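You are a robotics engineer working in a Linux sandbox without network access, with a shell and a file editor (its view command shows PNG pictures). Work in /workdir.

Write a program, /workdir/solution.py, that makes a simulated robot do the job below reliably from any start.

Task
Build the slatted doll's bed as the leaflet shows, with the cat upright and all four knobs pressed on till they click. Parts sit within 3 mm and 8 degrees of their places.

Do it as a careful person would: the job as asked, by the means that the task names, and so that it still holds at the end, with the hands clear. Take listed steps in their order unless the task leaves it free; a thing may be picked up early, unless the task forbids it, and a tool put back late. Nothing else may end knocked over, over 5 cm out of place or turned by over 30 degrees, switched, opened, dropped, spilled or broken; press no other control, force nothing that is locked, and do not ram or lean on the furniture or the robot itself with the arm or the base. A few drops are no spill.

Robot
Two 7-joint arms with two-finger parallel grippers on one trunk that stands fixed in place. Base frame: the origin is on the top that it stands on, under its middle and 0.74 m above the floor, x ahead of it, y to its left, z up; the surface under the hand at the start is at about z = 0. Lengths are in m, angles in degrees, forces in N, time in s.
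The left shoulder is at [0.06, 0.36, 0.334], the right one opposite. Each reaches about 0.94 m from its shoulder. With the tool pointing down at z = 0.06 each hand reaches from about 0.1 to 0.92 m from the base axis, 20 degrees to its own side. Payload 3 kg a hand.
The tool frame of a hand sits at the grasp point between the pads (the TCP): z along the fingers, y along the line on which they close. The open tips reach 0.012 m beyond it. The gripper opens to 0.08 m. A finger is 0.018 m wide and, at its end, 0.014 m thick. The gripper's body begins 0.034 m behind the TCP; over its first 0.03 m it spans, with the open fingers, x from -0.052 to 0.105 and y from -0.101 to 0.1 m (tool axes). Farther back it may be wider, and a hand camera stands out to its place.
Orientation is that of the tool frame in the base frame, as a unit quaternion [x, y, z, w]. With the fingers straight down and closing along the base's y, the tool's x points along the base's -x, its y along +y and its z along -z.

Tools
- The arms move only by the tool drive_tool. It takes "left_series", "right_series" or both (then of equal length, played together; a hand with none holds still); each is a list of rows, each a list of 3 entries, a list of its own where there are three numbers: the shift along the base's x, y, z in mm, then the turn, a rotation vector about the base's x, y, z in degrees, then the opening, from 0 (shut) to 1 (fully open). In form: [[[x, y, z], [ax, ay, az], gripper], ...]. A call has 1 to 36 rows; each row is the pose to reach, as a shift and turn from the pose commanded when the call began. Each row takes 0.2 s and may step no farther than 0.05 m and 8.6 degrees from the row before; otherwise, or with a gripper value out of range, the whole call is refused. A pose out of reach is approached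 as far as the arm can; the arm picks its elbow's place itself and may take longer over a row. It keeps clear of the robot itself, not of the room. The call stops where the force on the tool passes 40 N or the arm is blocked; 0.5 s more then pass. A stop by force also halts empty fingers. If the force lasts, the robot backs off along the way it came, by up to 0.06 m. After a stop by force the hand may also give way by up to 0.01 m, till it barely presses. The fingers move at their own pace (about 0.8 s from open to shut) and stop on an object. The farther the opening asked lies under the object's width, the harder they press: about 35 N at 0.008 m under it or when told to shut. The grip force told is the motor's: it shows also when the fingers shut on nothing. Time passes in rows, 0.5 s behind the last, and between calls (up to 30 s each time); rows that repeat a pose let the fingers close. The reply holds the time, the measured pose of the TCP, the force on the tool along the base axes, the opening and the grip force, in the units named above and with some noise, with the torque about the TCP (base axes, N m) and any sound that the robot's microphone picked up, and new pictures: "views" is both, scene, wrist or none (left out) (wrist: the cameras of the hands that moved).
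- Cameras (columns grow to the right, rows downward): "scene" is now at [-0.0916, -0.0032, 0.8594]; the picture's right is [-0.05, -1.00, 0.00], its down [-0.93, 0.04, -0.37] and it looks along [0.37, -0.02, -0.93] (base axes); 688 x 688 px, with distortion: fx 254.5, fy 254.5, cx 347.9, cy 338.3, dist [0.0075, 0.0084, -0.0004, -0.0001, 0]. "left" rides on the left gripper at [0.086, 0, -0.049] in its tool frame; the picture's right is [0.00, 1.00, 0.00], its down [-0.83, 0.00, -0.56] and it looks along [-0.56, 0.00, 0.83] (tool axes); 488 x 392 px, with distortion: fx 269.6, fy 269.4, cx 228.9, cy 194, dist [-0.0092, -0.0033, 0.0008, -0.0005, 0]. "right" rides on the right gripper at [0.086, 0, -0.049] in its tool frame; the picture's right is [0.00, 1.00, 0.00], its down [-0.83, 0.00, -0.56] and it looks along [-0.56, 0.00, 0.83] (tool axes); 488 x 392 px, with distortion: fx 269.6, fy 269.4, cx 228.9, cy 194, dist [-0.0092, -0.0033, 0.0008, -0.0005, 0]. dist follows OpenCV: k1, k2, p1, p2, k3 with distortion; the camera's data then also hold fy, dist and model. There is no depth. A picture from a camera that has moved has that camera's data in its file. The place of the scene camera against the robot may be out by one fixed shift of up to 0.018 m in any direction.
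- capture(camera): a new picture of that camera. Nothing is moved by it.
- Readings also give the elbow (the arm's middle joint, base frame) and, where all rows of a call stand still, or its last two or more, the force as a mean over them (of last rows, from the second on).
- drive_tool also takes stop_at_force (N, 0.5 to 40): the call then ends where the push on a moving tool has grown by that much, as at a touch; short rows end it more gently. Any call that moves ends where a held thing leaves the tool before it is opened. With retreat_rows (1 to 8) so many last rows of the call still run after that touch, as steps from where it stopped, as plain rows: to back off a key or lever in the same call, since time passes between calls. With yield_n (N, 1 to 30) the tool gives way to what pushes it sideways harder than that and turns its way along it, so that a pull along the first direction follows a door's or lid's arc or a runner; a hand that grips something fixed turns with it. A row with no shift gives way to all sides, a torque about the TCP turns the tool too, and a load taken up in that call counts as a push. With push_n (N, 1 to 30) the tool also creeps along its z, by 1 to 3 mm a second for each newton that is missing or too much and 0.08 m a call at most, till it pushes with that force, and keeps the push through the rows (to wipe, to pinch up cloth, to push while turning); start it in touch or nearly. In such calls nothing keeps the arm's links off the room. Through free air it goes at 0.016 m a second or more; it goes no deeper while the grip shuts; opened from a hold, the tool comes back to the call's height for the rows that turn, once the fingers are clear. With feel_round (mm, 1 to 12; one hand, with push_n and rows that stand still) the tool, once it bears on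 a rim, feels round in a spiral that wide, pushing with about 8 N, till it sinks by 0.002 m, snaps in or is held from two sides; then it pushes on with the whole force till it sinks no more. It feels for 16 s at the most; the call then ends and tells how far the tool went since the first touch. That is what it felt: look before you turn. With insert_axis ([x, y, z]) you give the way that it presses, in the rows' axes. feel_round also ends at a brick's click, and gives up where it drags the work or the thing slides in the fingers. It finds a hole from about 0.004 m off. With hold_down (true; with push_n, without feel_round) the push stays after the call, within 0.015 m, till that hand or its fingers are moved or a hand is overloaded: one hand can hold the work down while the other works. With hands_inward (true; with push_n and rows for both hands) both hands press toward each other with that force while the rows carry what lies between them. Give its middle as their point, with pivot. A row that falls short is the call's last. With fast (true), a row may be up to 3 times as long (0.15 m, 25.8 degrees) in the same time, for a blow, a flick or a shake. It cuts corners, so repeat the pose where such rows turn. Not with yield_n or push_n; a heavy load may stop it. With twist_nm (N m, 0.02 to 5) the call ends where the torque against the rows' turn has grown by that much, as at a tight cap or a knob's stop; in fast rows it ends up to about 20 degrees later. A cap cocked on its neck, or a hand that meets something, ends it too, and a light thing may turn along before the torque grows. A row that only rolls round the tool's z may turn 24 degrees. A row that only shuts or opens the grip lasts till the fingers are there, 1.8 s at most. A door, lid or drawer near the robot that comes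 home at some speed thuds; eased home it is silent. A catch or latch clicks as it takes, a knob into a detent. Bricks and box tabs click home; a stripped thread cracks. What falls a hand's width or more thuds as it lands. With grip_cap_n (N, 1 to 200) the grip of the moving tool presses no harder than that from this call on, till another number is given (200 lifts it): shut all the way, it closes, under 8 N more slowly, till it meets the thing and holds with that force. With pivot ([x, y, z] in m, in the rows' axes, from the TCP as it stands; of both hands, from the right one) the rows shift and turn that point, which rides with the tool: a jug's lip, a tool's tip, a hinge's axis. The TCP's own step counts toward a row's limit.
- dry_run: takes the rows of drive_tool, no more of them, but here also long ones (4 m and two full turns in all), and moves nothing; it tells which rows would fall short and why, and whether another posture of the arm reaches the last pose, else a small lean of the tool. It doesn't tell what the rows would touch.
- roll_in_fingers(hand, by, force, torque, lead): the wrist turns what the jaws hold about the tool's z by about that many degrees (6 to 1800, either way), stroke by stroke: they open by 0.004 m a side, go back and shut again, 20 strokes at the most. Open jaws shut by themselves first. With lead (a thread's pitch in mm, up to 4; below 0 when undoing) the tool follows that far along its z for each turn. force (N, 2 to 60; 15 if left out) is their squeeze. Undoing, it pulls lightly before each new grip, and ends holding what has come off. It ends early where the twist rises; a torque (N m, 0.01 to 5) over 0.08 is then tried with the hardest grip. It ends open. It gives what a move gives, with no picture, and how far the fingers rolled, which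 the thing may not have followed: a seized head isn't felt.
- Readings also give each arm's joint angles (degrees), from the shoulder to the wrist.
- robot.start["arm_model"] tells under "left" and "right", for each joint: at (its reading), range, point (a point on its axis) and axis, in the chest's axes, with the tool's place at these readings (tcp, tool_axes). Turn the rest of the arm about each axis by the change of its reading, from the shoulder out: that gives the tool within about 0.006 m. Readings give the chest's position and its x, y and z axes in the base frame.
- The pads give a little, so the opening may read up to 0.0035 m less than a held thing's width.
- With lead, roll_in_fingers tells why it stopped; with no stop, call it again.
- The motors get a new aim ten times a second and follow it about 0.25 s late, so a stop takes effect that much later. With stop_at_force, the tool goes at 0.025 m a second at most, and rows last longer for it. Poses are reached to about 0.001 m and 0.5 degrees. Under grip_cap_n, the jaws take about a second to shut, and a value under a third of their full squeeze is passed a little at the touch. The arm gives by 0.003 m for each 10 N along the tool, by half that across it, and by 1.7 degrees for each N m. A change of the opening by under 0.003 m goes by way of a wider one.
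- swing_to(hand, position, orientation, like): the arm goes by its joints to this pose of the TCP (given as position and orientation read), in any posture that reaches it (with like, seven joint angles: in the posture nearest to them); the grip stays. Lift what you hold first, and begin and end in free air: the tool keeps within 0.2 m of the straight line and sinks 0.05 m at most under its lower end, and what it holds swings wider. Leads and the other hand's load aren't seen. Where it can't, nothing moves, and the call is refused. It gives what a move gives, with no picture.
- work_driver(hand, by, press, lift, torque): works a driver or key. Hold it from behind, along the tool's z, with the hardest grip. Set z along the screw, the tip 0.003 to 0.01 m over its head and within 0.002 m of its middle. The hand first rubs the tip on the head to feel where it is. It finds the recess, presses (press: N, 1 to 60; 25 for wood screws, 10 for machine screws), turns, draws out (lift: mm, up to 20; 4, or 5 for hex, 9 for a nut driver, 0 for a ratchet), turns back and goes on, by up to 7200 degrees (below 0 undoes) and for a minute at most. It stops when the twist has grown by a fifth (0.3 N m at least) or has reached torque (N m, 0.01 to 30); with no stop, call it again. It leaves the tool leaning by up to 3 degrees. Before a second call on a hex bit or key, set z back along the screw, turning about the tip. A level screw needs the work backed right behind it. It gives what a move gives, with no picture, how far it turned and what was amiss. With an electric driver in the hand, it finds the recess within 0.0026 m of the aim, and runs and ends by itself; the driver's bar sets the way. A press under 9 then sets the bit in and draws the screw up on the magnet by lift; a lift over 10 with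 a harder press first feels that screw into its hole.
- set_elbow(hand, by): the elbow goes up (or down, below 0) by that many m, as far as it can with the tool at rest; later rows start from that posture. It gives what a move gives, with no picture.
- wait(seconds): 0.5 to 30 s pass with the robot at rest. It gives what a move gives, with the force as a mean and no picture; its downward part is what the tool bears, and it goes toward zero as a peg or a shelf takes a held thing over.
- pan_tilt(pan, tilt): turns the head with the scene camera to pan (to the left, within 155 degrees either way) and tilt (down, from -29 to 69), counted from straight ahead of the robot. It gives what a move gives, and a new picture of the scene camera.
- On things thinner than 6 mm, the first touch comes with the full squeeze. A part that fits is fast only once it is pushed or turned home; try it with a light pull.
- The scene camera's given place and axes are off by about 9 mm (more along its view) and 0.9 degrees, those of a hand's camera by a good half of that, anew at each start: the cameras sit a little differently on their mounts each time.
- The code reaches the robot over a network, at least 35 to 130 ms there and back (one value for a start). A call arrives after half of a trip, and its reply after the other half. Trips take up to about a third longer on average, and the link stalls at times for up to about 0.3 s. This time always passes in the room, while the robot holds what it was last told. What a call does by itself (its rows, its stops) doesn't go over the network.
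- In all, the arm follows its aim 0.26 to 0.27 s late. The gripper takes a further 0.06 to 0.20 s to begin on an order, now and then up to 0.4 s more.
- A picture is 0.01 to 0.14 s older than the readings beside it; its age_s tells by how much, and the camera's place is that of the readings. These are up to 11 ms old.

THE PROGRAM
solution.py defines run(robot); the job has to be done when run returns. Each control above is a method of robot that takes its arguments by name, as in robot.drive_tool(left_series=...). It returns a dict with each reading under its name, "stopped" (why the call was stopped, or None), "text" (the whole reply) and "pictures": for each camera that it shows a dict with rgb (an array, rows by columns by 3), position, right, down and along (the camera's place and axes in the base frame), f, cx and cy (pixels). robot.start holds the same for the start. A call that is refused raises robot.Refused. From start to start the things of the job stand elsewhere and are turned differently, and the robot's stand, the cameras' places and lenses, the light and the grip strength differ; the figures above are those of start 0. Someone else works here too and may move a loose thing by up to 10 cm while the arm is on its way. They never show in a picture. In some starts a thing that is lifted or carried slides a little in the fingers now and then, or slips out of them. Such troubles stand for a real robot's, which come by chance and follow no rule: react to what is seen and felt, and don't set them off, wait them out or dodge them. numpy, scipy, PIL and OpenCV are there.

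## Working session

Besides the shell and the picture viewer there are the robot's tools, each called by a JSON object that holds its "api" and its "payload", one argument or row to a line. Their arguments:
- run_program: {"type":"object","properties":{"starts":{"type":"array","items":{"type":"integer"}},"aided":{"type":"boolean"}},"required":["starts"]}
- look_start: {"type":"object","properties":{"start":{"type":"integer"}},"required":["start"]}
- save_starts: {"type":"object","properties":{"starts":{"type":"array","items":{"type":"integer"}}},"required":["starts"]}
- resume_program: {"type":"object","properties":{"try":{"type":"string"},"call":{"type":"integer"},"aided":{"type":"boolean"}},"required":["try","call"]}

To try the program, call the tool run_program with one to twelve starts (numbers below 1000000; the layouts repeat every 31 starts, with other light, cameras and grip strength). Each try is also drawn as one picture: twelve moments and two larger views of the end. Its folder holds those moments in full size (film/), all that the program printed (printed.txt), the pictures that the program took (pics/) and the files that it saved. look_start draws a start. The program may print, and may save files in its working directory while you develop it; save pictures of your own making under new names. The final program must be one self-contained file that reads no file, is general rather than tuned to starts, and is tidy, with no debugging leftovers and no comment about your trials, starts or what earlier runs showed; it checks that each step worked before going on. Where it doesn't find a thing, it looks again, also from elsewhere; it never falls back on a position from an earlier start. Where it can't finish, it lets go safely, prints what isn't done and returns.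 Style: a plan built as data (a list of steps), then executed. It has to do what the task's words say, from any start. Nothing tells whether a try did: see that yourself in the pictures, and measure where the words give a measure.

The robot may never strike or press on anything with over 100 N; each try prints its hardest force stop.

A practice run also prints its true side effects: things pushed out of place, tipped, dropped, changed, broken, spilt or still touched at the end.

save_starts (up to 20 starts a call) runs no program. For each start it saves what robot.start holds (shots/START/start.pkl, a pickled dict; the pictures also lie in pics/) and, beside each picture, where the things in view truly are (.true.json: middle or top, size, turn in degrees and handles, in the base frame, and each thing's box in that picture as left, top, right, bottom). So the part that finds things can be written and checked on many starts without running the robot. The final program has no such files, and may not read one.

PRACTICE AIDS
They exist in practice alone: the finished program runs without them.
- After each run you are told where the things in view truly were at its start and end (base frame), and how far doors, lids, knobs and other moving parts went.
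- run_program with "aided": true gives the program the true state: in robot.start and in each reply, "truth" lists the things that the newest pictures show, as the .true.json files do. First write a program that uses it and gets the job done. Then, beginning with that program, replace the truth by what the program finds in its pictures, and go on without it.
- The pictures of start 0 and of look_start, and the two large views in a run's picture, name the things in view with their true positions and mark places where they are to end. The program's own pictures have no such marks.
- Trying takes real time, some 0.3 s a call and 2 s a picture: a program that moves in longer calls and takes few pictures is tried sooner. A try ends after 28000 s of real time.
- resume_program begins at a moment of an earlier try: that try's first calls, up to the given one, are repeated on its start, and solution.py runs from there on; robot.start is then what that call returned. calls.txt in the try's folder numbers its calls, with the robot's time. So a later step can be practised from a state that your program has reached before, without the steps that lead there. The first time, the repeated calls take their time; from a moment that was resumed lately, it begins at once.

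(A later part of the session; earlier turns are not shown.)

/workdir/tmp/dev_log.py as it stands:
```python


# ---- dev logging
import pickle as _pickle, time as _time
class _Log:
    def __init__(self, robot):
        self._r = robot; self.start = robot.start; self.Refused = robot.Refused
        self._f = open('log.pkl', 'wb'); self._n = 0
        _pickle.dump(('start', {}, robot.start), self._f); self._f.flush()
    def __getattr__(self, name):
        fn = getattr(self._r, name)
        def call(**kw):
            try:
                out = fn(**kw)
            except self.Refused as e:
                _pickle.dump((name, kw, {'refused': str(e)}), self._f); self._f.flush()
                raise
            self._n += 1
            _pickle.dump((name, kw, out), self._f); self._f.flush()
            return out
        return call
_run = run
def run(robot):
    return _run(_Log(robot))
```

```bash
cd /workdir && wc -l src/* && cat build.sh && ls runs | tail -15
```

```text
   93 src/a_head.py
   73 src/b_kin.py
  133 src/c_boxes.py
  189 src/d_shape.py
  206 src/e_view.py
  127 src/f_reach.py
  102 src/g_rig.py
   52 src/h_calibrate.py
  177 src/i_find.py
  117 src/j_bench.py
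  154 src/k_grasp.py
  115 src/l_eyes.py
  130 src/m_route.py
  232 src/n_build.py
   26 src/z_plan.py
 1926 total
#!/bin/bash
# usage: build.sh exp FILE | dev [FILE] | final
cd /workdir
case $1 in
 exp) cat src/[a-y]_*.py $2 tmp/dev_log.py > solution.py;;
 dev) cat src/[a-z]_*.py $2 tmp/dev_log.py > solution.py;;
 final) cat src/[a-z]_*.py | grep -v '#DEV$' > solution.py;;
esac
python -m py_compile solution.py && wc -l solution.py
021_start24
021_start25
021_start26
021_start28
021_start29
022_start3100
022_start3101
022_start3103
022_start3104
022_start3106
022_start3108
022_start3113
022_start3114
022_start3117
022_start3119
```

```bash
cd /workdir && cat src/a_head.py src/b_kin.py src/c_boxes.py src/d_shape.py
```

```text
"""Builds the slatted doll's bed with two arms, guided by the hand cameras and the force readings."""
import copy
import functools
import itertools

import cv2
import numpy as np
from scipy import ndimage
from scipy.optimize import least_squares
from scipy.spatial.transform import Rotation

HANDS = ("left", "right")
OTHER = {"left": "right", "right": "left"}
MM = 0.001
VERBOSE = 0  #DEV
def note(*words, end="\n"):  #DEV
    with open("log.txt", "a") as f: print(*words, end=end, file=f)  #DEV


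class Trouble(Exception):
    """A step did not go as planned."""


# ---------------------------------------------------------------- poses (4 x 4 matrices)

def pose(position=(0, 0, 0), axes=np.eye(3)):
    out = np.eye(4)
    out[:3, :3], out[:3, 3] = axes, position
    return out


def shift(x=0.0, y=0.0, z=0.0):
    return pose((x, y, z))


def axes_about(axis, radians):
    """Rotation matrices about axis 0, 1 or 2, for one angle or an array of them."""
    radians = np.asarray(radians, float)
    i, j = (axis + 1) % 3, (axis + 2) % 3
    out = np.zeros(radians.shape + (3, 3))
    out[..., axis, axis] = 1
    out[..., i, i] = out[..., j, j] = np.cos(radians)
    out[..., j, i] = np.sin(radians)
    out[..., i, j] = -out[..., j, i]
    return out


def turn(axis, degrees):
    return pose(axes=axes_about("xyz".index(axis), np.radians(degrees)))


def twist(values):
    """The pose for a shift (m) and a rotation vector (radians)."""
    return pose(values[:3], cv2.Rodrigues(np.array(values[3:6], float))[0])


def inverse(a):
    return pose(-a[:3, :3].T @ a[:3, 3], a[:3, :3].T)


def apply(a, points):
    return np.asarray(points, float) @ a[:3, :3].T + a[:3, 3]


def unit(vectors):
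    vectors = np.asarray(vectors, float)
    return vectors / np.maximum(np.linalg.norm(vectors, axis=-1, keepdims=True), 1e-12)


def difference(a, b):
    """The shift (m) and the rotation vector (degrees), in base axes, that take pose a to pose b."""
    return b[:3, 3] - a[:3, 3], Rotation.from_matrix(b[:3, :3] @ a[:3, :3].T).as_rotvec(degrees=True)


def apart(a, b):
    """Distance (m) and angle (degrees) between two poses."""
    return tuple(float(np.linalg.norm(v)) for v in difference(a, b))


def between(a, b, share):
    step, spin = difference(a, b)
    return pose(a[:3, 3] + share * step, Rotation.from_rotvec(share * spin, degrees=True).as_matrix() @ a[:3, :3])


def yaw_of(a):
    return float(np.degrees(np.arctan2(a[1, 0], a[0, 0])))


def wrap(degrees, period=360.0):
    return (degrees + period / 2) % period - period / 2


DOWN = turn("y", 180)


# ---------------------------------------------------------------- the arms' geometry

SIDE = {"left": -1.0, "right": 1.0}
SHOULDER = {"left": np.array([0.06, 0.36, 0.334]), "right": np.array([0.06, -0.36, 0.334])}
UPPER_ARM = np.array([0.0825, 0, 0.316])
FOREARM = np.array([-0.0825, 0, 0.384])
WRIST_TO_TOOL = np.array([-0.088, 0, 0.207])
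JOINT_LOW = np.array([-164.0, -99, -164, 6, -164, -33, -209])
JOINT_HIGH = np.array([164.0, 99, 164, 172.5, 164, 160, 119])
JOINT_COMFORT = np.array([20.0, 20, 20, 12, 20, 15, 20])


def link_poses(hand, joints):
    """For rows of joint angles in degrees, the pose of the link after each joint; the last is the tool's."""
    q = np.radians(np.atleast_2d(joints))
    links, axes, point = np.tile(np.eye(4), (len(q), 7, 1, 1)), np.eye(3), SHOULDER[hand]
    for k, offset in enumerate((None, None, None, UPPER_ARM, FOREARM, None, WRIST_TO_TOOL)):
        point = point if offset is None else point + axes @ offset
        axes = axes @ (axes_about(1, q[:, k]) if k % 2 else axes_about(2, SIDE[hand] * q[:, k]))
        links[:, k, :3, :3], links[:, k, :3, 3] = axes, point
    return links


def tool_pose(hand, joints):
    return link_poses(hand, joints)[0, 6]


def postures(hand, tool, step=4.0):
    """Rows of joint angles, within the joints' ranges, that put the tool at this pose."""
    side = SIDE[hand]
    q7 = np.radians(np.arange(JOINT_LOW[6] + 1, JOINT_HIGH[6], step))
    hand_axes = tool[:3, :3] @ axes_about(2, -side * q7)
    reach = tool[:3, 3] - hand_axes @ WRIST_TO_TOOL - SHOULDER[hand]
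    upper, fore = np.linalg.norm(UPPER_ARM), np.linalg.norm(FOREARM)
    cosine = ((reach ** 2).sum(1) - upper ** 2 - fore ** 2) / (2 * upper * fore)
    q4 = np.arctan2(*UPPER_ARM[::2]) - np.arctan2(*FOREARM[::2]) + np.arccos(np.clip(cosine, -1, 1))
    in_forearm = axes_about(1, -q4) @ UPPER_ARM + FOREARM
    in_hand = np.einsum("nji,nj->ni", hand_axes, reach)
    sine = -in_hand[:, 1] / np.where(np.abs(in_forearm[:, 0]) < 1e-9, 1e-9, in_forearm[:, 0])
    keep = (np.abs(cosine) < 1) & (np.abs(sine) <= 1)
    q7, q4, hand_axes, in_forearm, in_hand, sine = (
        np.concatenate([v[keep]] * 2) for v in (q7, q4, hand_axes, in_forearm, in_hand, sine))
    q5 = np.arcsin(sine)
    q5[len(q5) // 2:] = np.pi - q5[len(q5) // 2:]
    q6 = np.arctan2(in_forearm[:, 0] * np.cos(q5), in_forearm[:, 2]) - np.arctan2(in_hand[:, 0], in_hand[:, 2])
    arm = hand_axes @ axes_about(1, -q6) @ axes_about(2, -q5) @ axes_about(1, -q4)
    rows = []
    for lean in (1, -1):
        q1 = np.arctan2(lean * arm[:, 1, 2], lean * arm[:, 0, 2])
        q2 = lean * np.arccos(np.clip(arm[:, 2, 2], -1, 1))
        q3 = np.arctan2(lean * arm[:, 2, 1], -lean * arm[:, 2, 0])
        rows.append(np.degrees(np.stack([side * q1, q2, side * q3, q4, side * q5, q6, q7], 1)))
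    rows = np.concatenate(rows)
    middle = (JOINT_LOW + JOINT_HIGH) / 2
    rows = wrap(rows - middle) + middle
    return rows[((rows > JOINT_LOW) & (rows < JOINT_HIGH)).all(1)]


def strain(joints):
    """How awkward postures are: near the joints' ends, twisted, or with the wrist nearly straight."""
    room = np.minimum(joints - JOINT_LOW, JOINT_HIGH - joints)
    return ((np.maximum(0, 1 - room / JOINT_COMFORT) ** 2).sum(-1) * 8 + (joints[..., 2] / 45) ** 2
            + (joints[..., 4] / 110) ** 2 + np.maximum(0, np.abs(joints[..., 4]) - 95) / 3 + np.maximum(0, 1 - joints[..., 3] / 50) * 4)


def nearest_posture(hand, tool, joints):
    """The posture for this pose that the arm would come to from these joint angles, or None."""
    rows = postures(hand, tool, 2.0)
    if not len(rows):
        return None
    return rows[((((rows - joints) / 25) ** 2).sum(1) + strain(rows)).argmin()]


# ---------------------------------------------------------------- boxes: what takes up room and hides things

class Boxes:
    """Boxes by pose and half size, each with a rounded skin of its own thickness."""

    def __init__(self, where=(), half=(), skin=0.0):
        self.where = np.reshape(np.asarray(where, float), (-1, 4, 4))
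        self.half = np.reshape(np.asarray(half, float), (-1, 3))
        self.skin = np.zeros(len(self.half)) + skin

    def __len__(self):
        return len(self.half)

    def __getitem__(self, index):
        return Boxes(self.where[index], self.half[index], self.skin[index])

    def __add__(self, other):
        return Boxes(np.concatenate([self.where, other.where]), np.concatenate([self.half, other.half]),
                     np.concatenate([self.skin, other.skin]))

    def grown(self, by):
        return Boxes(self.where, self.half, self.skin + by)

    def moved(self, poses):
        """The boxes at one pose, or at each of several in turn."""
        poses = np.reshape(poses, (-1, 1, 4, 4))
        return Boxes(poses @ self.where, np.tile(self.half, (len(poses), 1)), np.tile(self.skin, len(poses)))


def joined(boxes):
    return sum(boxes, Boxes())


def box(low, high, skin=0.0):
    """A box between two corners, in mm."""
    corners = np.array([low, high]) * MM
    return Boxes(shift(*corners.mean(0)), np.abs(corners[1] - corners[0]) / 2, skin * MM)


def rod(start, end, radius):
    """A rod with round ends between two points, in mm."""
    start, end = np.array(start) * MM, np.array(end) * MM
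    axes = Rotation.align_vectors([end - start], [(0, 0, 1)])[0].as_matrix()
    return Boxes(pose((start + end) / 2, axes), (0, 0, np.linalg.norm(end - start) / 2), radius * MM)


def nearest_within(where, half, points):
    own = np.einsum("...ji,...j->...i", where[..., :3, :3], points - where[..., :3, 3])
    return where[..., :3, 3] + np.einsum("...ij,...j->...i", where[..., :3, :3], np.clip(own, -half, half))


def gaps(one, two, far=0.03):
    """For each of the first boxes, the room between it and the second ones: below 0 where they meet."""
    out = np.full(len(one), far)
    if not len(one) or not len(two):
        return out
    middles = one.where[:, :3, 3]
    own = (middles - two.where[:, None, :3, 3]) @ two.where[:, :3, :3]
    rough = np.linalg.norm(np.maximum(np.abs(own) - two.half[:, None], 0), axis=2) - two.skin[:, None]
    j, i = np.nonzero(rough - np.linalg.norm(one.half, axis=1) - one.skin < far)
    a, b = one[i], two[j]
    on_b = b.where[:, :3, 3]
    for _ in range(3):
        on_a = nearest_within(a.where, a.half, on_b)
        on_b = nearest_within(b.where, b.half, on_a)
    axes_a, axes_b = a.where[:, :3, :3].transpose(0, 2, 1), b.where[:, :3, :3].transpose(0, 2, 1)
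    crossed = np.cross(axes_a[:, :, None], axes_b[:, None]).reshape(-1, 9, 3)
    ways = np.concatenate([axes_a, axes_b, crossed, (on_b - on_a)[:, None]], 1)
    lengths = np.linalg.norm(ways, axis=2)
    room = (np.abs(ways @ (b.where[:, :3, 3:] - a.where[:, :3, 3:]))
            - np.abs(ways @ a.where[:, :3, :3]) @ a.half[:, :, None]
            - np.abs(ways @ b.where[:, :3, :3]) @ b.half[:, :, None])[..., 0]
    room = np.where(lengths > 1e-6, room / np.maximum(lengths, 1e-6), -1).max(1)
    np.minimum.at(out, i, room - a.skin - b.skin)
    return out


def hidden(points, eye, boxes, slack=0.0):
    """Which of the points lie behind one of the boxes, seen from the eye."""
    out = np.zeros(len(points), bool)
    rays = points - eye
    lengths = np.linalg.norm(rays, axis=1)
    short = 1 - (max(slack, 0) * 2 + 0.5 * MM) / lengths
    half = boxes.half + boxes.skin[:, None] + slack
    towards, sizes = boxes.where[:, :3, 3] - eye, np.linalg.norm(half, axis=1)
    along = towards @ (rays / lengths[:, None]).T
    aside = (towards ** 2).sum(1)[:, None] - along ** 2
    j, i = np.nonzero((aside < sizes[:, None] ** 2) & (along > -sizes[:, None]) & (along < lengths + sizes[:, None]))
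    axes = boxes.where[:, :3, :3]
    start, way = -np.einsum("bji,bj->bi", axes, towards)[j], np.einsum("bji,bj->bi", axes[j], rays[i])
    way[np.abs(way) < 1e-9] = 1e-9
    one, two = (-half[j] - start) / way, (half[j] - start) / way
    enter, leave = np.minimum(one, two).max(1), np.maximum(one, two).min(1)
    out[i[(enter < leave) & (enter > 0) & (enter < short[i])]] = True
    return out


# ---------------------------------------------------------------- the robot's body

MOUNT = shift(0.086, 0, -0.049) @ turn("y", -34.2) @ turn("z", 90)
TABLE = box((-400, -2000, -300), (1200, 2000, 0))
MAST = box((-70, -25, 70), (70, 25, 106), 2) + rod((0, 0, 0), (0, 0, 35), 46) + rod((0, 0, 100), (-160, 0, 850), 17)
PEDESTAL = (box((-154, -85, 0), (25, 85, 12), 10) + box((-110, -25, 0), (10, 25, 25), 60)
            + rod((0, 0, 0), (0, 0, 270), 64))
PEDESTALS = joined(PEDESTAL.moved(shift(*SHOULDER[hand][:2])) for hand in HANDS)
LINKS = {0: rod((0, -70, 0), (0, 70, 0), 62),
         2: rod((0, 0, 0), (0, 0, 220), 62) + rod((0, 0, 220), (82, 0, 316), 62),
         3: rod((0, -55, 0), (0, 55, 0), 58) + rod((0, 0, 0), (-82, 0, 100), 62),
         4: (rod((0, 0, -280), (0, 0, -220), 60) + rod((0, 50, -200), (0, 85, -30), 42)
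             + rod((0, 0, 0), (0, 80, 0), 52)),
         5: rod((0, 0, 0), (-88, 0, 0), 48)}
WRIST = rod((0, 0, -130), (0, 0, -255), 47)
PALM = (box((-18, -97, -145), (18, 97, -38), 4) + box((-52, -18, -82), (-20, 18, -42))
        + box((-14, -14, -27), (14, 14, 1)).moved(MOUNT) + rod((25, 0, -92), (85, 0, -72), 7))
FINGER = (box((-9, 0, -5.5), (9, 14.5, 12)) + box((-10.5, 13, -34), (10.5, 26.5, -22))
          + box((-10, -10, -36), (10, 0, -2)).moved(shift(0, 0.0145, 0.012) @ turn("x", 19.4)))
PAD = np.array([(x, 0, z) for x in np.arange(-8.5, 9) for z in np.arange(-4.5, 12)]) * MM
PAD_MIDDLE = PAD.mean(0)


def finger_boxes(opening):
    return FINGER.moved([shift(y=opening / 2), turn("z", 180) @ shift(y=opening / 2)])


def hand_boxes(opening):
    return finger_boxes(opening) + PALM + WRIST.grown(0.004)


def arm_boxes(hand, joints, links=tuple(LINKS)):
    poses = link_poses(hand, joints)
    return joined(LINKS[k].moved(poses[:, k]) for k in links)


# ---------------------------------------------------------------- shapes (given in mm, kept in m)

CORNERS = np.array(list(itertools.product((-1.0, 1.0), repeat=3)))
STAR = unit(np.concatenate([CORNERS, np.eye(3), -np.eye(3)]))


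class Shape:
    """Convex pieces that give outlines, lines that show on faces, and boxes that take up room."""

    def __init__(self):
        self.hulls, self.lines, self.boxes, self.cores = [], [], Boxes(), Boxes()

    def corners(self):
        return np.concatenate([apply(at, CORNERS * half) for at, half in zip(self.boxes.where, self.boxes.half)])

    def middle(self):
        return (self.corners.min(0) + self.corners.max(0)) / 2

    def radius(self):
        return float(np.linalg.norm(self.corners - self.middle, axis=1).max())

    def room(self, low, high):
        self.boxes, self.cores = self.boxes + box(low, high), self.cores + box(low, high)
        return self

    def block(self, low, high, bevel=0.0):
        self.room(low, high)
        middle, half = self.boxes.where[-1, :3, 3], self.boxes.half[-1]
        inner = half - bevel * MM
        fan = unit([d for d in itertools.product((0, 1), repeat=3) if any(d)]) * bevel * MM
        self.hulls.append(middle + (CORNERS[:, None] * (inner + fan)).reshape(-1, 3))
        for k, s, t in itertools.product(range(3), (-1, 1), (-1, 1)):
            along, first, second = np.roll(np.eye(3), -k, 0) * [[1], [s], [t]]
            centre = middle + (first + second) * (inner + 0.707 * bevel * MM)
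            self.lines.append((centre - along * inner, centre + along * inner, first, second))
        return self

    def lathe(self, profile):
        """A convex solid about z, given as (radius, height) pairs."""
        radius, height = np.array(profile, float).T
        widest = radius.max()
        self.room((-widest, -widest, height.min()), (widest, widest, height.max()))
        self.cores.half[-1] *= 0.65
        self.hulls.append(np.concatenate([circle(0, 0, z, r) for r, z in profile]) * MM)
        return self

    def line(self, points, face, closed=False):
        points = np.array(points, float) * MM
        for a, b in zip(points, np.roll(points, -1, 0) if closed else points[1:]):
            self.lines.append((a, b, np.array(face, float), np.array(face, float)))
        return self

    def edges(self, eye, focal, spacing=3.0):
        """Points and directions along the edges that show from this eye, some pixels apart."""
        starts, ends = [np.zeros((0, 3))], [np.zeros((0, 3))]
        if self.lines:
            a, b, first, second = (np.array(v) for v in zip(*self.lines))
            to_eye = unit(eye - (a + b) / 2)
            shows = np.minimum((to_eye * first).sum(1), (to_eye * second).sum(1)) > 0.12
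            starts.append(a[shows])
            ends.append(b[shows])
        for hull in self.hulls:
            ahead = unit(hull.mean(0) - eye)
            across = unit(np.cross(ahead, np.eye(3)[np.abs(ahead).argmin()]))
            seen = (hull - eye) @ np.array([across, np.cross(ahead, across), ahead]).T
            flat = seen[:, :2] / np.maximum(seen[:, 2:], 0.005) * 1000
            order = cv2.convexHull(flat.astype(np.float32), returnPoints=False)[:, 0]
            starts.append(hull[order])
            ends.append(hull[np.roll(order, -1)])
        a, b = np.concatenate(starts), np.concatenate(ends)
        pixels = focal * np.linalg.norm(unit(b - eye) - unit(a - eye), axis=1)
        total = np.concatenate([[0], np.cumsum(pixels)])
        marks = np.arange(spacing / 2, total[-1], spacing)
        index = np.searchsorted(total, marks) - 1
        share = (marks - total[index]) / pixels[index]
        return a[index] + share[:, None] * (b - a)[index], unit(b - a)[index]


def circle(x, y, z, radius, count=24):
    angles = np.linspace(0, 2 * np.pi, count, endpoint=False)
    return np.stack([x + radius * np.cos(angles), y + radius * np.sin(angles), np.full(count, float(z))], 1)


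def rectangle(x, y, z, half_x, half_y):
    return [(x + a * half_x, y + b * half_y, z) for a, b in ((-1, -1), (1, -1), (1, 1), (-1, 1))]


UP, UNDER = (0, 0, 1), (0, 0, -1)
FRAME_TOP = 50.0
POST_X, POST_Y = 117.0, 72.0
LATH_XS = (-80.0, -40.0, 0.0, 40.0, 80.0)
SLAT_YS = (-40.5, -13.5, 13.5, 40.5)


def frame_shape():
    """The bed frame on the table: x runs from the head to the foot."""
    shape, z = Shape(), FRAME_TOP
    for s, t in itertools.product((-1, 1), repeat=2):
        x, y = s * POST_X, t * POST_Y
        shape.room((x - 13, y - 13, 0), (x + 13, y + 13, z)).line(rectangle(x, y, z, 6.5, 6.5), UP, True)
        shape.line([(x + 13 * s, y - 13 * t, z), (x + 13 * s, y + 13 * t, z), (x - 13 * s, y + 13 * t, z)], UP)
    for s in (-1, 1):
        shape.room((-104, s * POST_Y - 10, 24), (104, s * POST_Y + 10, z))
        shape.room((s * POST_X - 10, -59, 24), (s * POST_X + 10, 59, z))
        shape.line([(-104, s * 82, z), (104, s * 82, z)], UP)
        for x in (107, 127):
            shape.line([(s * x, -59, z), (s * x, 59, z)], UP)
        shape.line([(x + dx, s * y, z) for x in LATH_XS
                    for dx, y in ((-10.5, 62), (-10.5, 74), (10.5, 74), (10.5, 62))], UP)
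    for y in SLAT_YS:
        shape.line(rectangle(-POST_X, y, z, 4.5, 10.5), UP, True)
    return shape.line(rectangle(POST_X, 0, z, 3.5, 52.5), UP, True)


def bar_shape(thick, long, high, bevel=1.0):
    return Shape().block((-thick / 2, -long / 2, 0), (thick / 2, long / 2, high), bevel)


def post_shape(shoulder):
    shape = Shape().block((-6, -6, 0), (6, 6, 16), 0.6).block((-11, -11, 15), (11, 11, shoulder), 1.0)
    return shape.lathe([(4, shoulder - 1), (4, shoulder + 23.6), (2.6, shoulder + 25.6)])


def rail_shape(groove):
    shape = bar_shape(26.3, 176, 16.2, 1.2).line(rectangle(0, 0, 0, groove / 2, 54), UNDER, True)
    for y in (-POST_Y, POST_Y):
        shape.line(circle(0, y, 16.2, 4.7), UP, True).line(circle(0, y, 0, 4.7), UNDER, True)
    return shape


def ball_shape():
    angles = np.radians(np.linspace(-45, 89, 10))
    shape = Shape().lathe([(9.5, 0), (9.5, 12)]).lathe(list(zip(13 * np.cos(angles), 21 + 13 * np.sin(angles))))
    return shape.line(circle(0, 0, 0, 4.3), UNDER, True)


def cap_shape():
    return Shape().lathe([(12, 0), (12, 14.2), (7.7, 18.3)]).line(circle(0, 0, 0, 4.3), UNDER, True)


def holder_shape():
    shape = Shape().block((-104, -85.6, 0), (97, 85.6, 18), 1.5)
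    for x in (26, 78):
        shape.line(rectangle(x, 62, 18, 7, 7), UP, True)
    return shape


def leaflet_shape():
    """A sheet that leans back, away from the robot, over its foot."""
    shape, sheet = Shape(), shift(x=-0.0965) @ turn("y", 27)
    lines = [[(0, -210, 301), (0, -210, 4), (0, 210, 4), (0, 210, 301)]]
    for points in lines + [[(0, -202, z), (0, 202, z)] for z in (101, 189)]:
        shape.line(apply(sheet, np.array(points) * MM) / MM, -sheet[:3, 0])
    shape.boxes = box((0, -210, 0), (60, 210, 301)).moved(sheet) + box((-20, -210, 0), (97, 210, 150))
    return shape


class Kind:
    """A kind of thing: its shape and paint, in how many ways it is alike when turned about its z, and the
    tilts about its y and x in which it can rest on a level."""

    def __init__(self, name, shape, paint, alike=1, tilts=((0, 0),)):
        self.name, self.shape, self.paint, self.alike = name, shape, paint, alike
        points = np.concatenate(shape.hulls or [shape.corners])
        rests = [turn("y", about_y) @ turn("x", about_x) for about_y, about_x in tilts]
        self.rests = [shift(z=-apply(rest, points)[:, 2].min()) @ rest for rest in rests]


ROUND = 24
FRAME = Kind("frame", frame_shape(), "orange")
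HOLDER = Kind("holder", holder_shape(), "brown")
LEAFLET = Kind("leaflet", leaflet_shape(), None)
LATH = Kind("lath", bar_shape(20, 147, 12), "pale", 2, ((0, 0), (90, 0)))
SLAT = Kind("slat", bar_shape(8, 20, 108), "orange", 2, ((0, 0), (90, 0), (0, 90)))
PANEL = Kind("panel", bar_shape(6, 104, 68), "purple", 2, ((0, 0), (90, 0)))
TALL_POST = Kind("tall post", post_shape(100), "orange", 4, ((0, 0), (90, 0)))
SHORT_POST = Kind("short post", post_shape(60), "orange", 4, ((0, 0), (90, 0)))
HEAD_RAIL = Kind("head rail", rail_shape(10), "orange", 2, ((0, 0), (90, 0), (180, 0)))
FOOT_RAIL = Kind("foot rail", rail_shape(8), "white", 2, ((0, 0), (90, 0), (180, 0)))
BALL = Kind("ball knob", ball_shape(), "white", ROUND, ((0, 0), (80.4, 0)))
CAP = Kind("flat knob", cap_shape(), "pink", ROUND, ((0, 0), (90, 0), (180, 0)))
SOCKETS = {TALL_POST: [shift(x * MM, 0.062, 0.006) for x in (-78, -26)],
           SLAT: [shift(x * MM, 0, 0.006) for x in (-78, -26, 26, 78)],
           PANEL: [shift(0, -0.063, 0.006) @ turn("z", 90)]}
```

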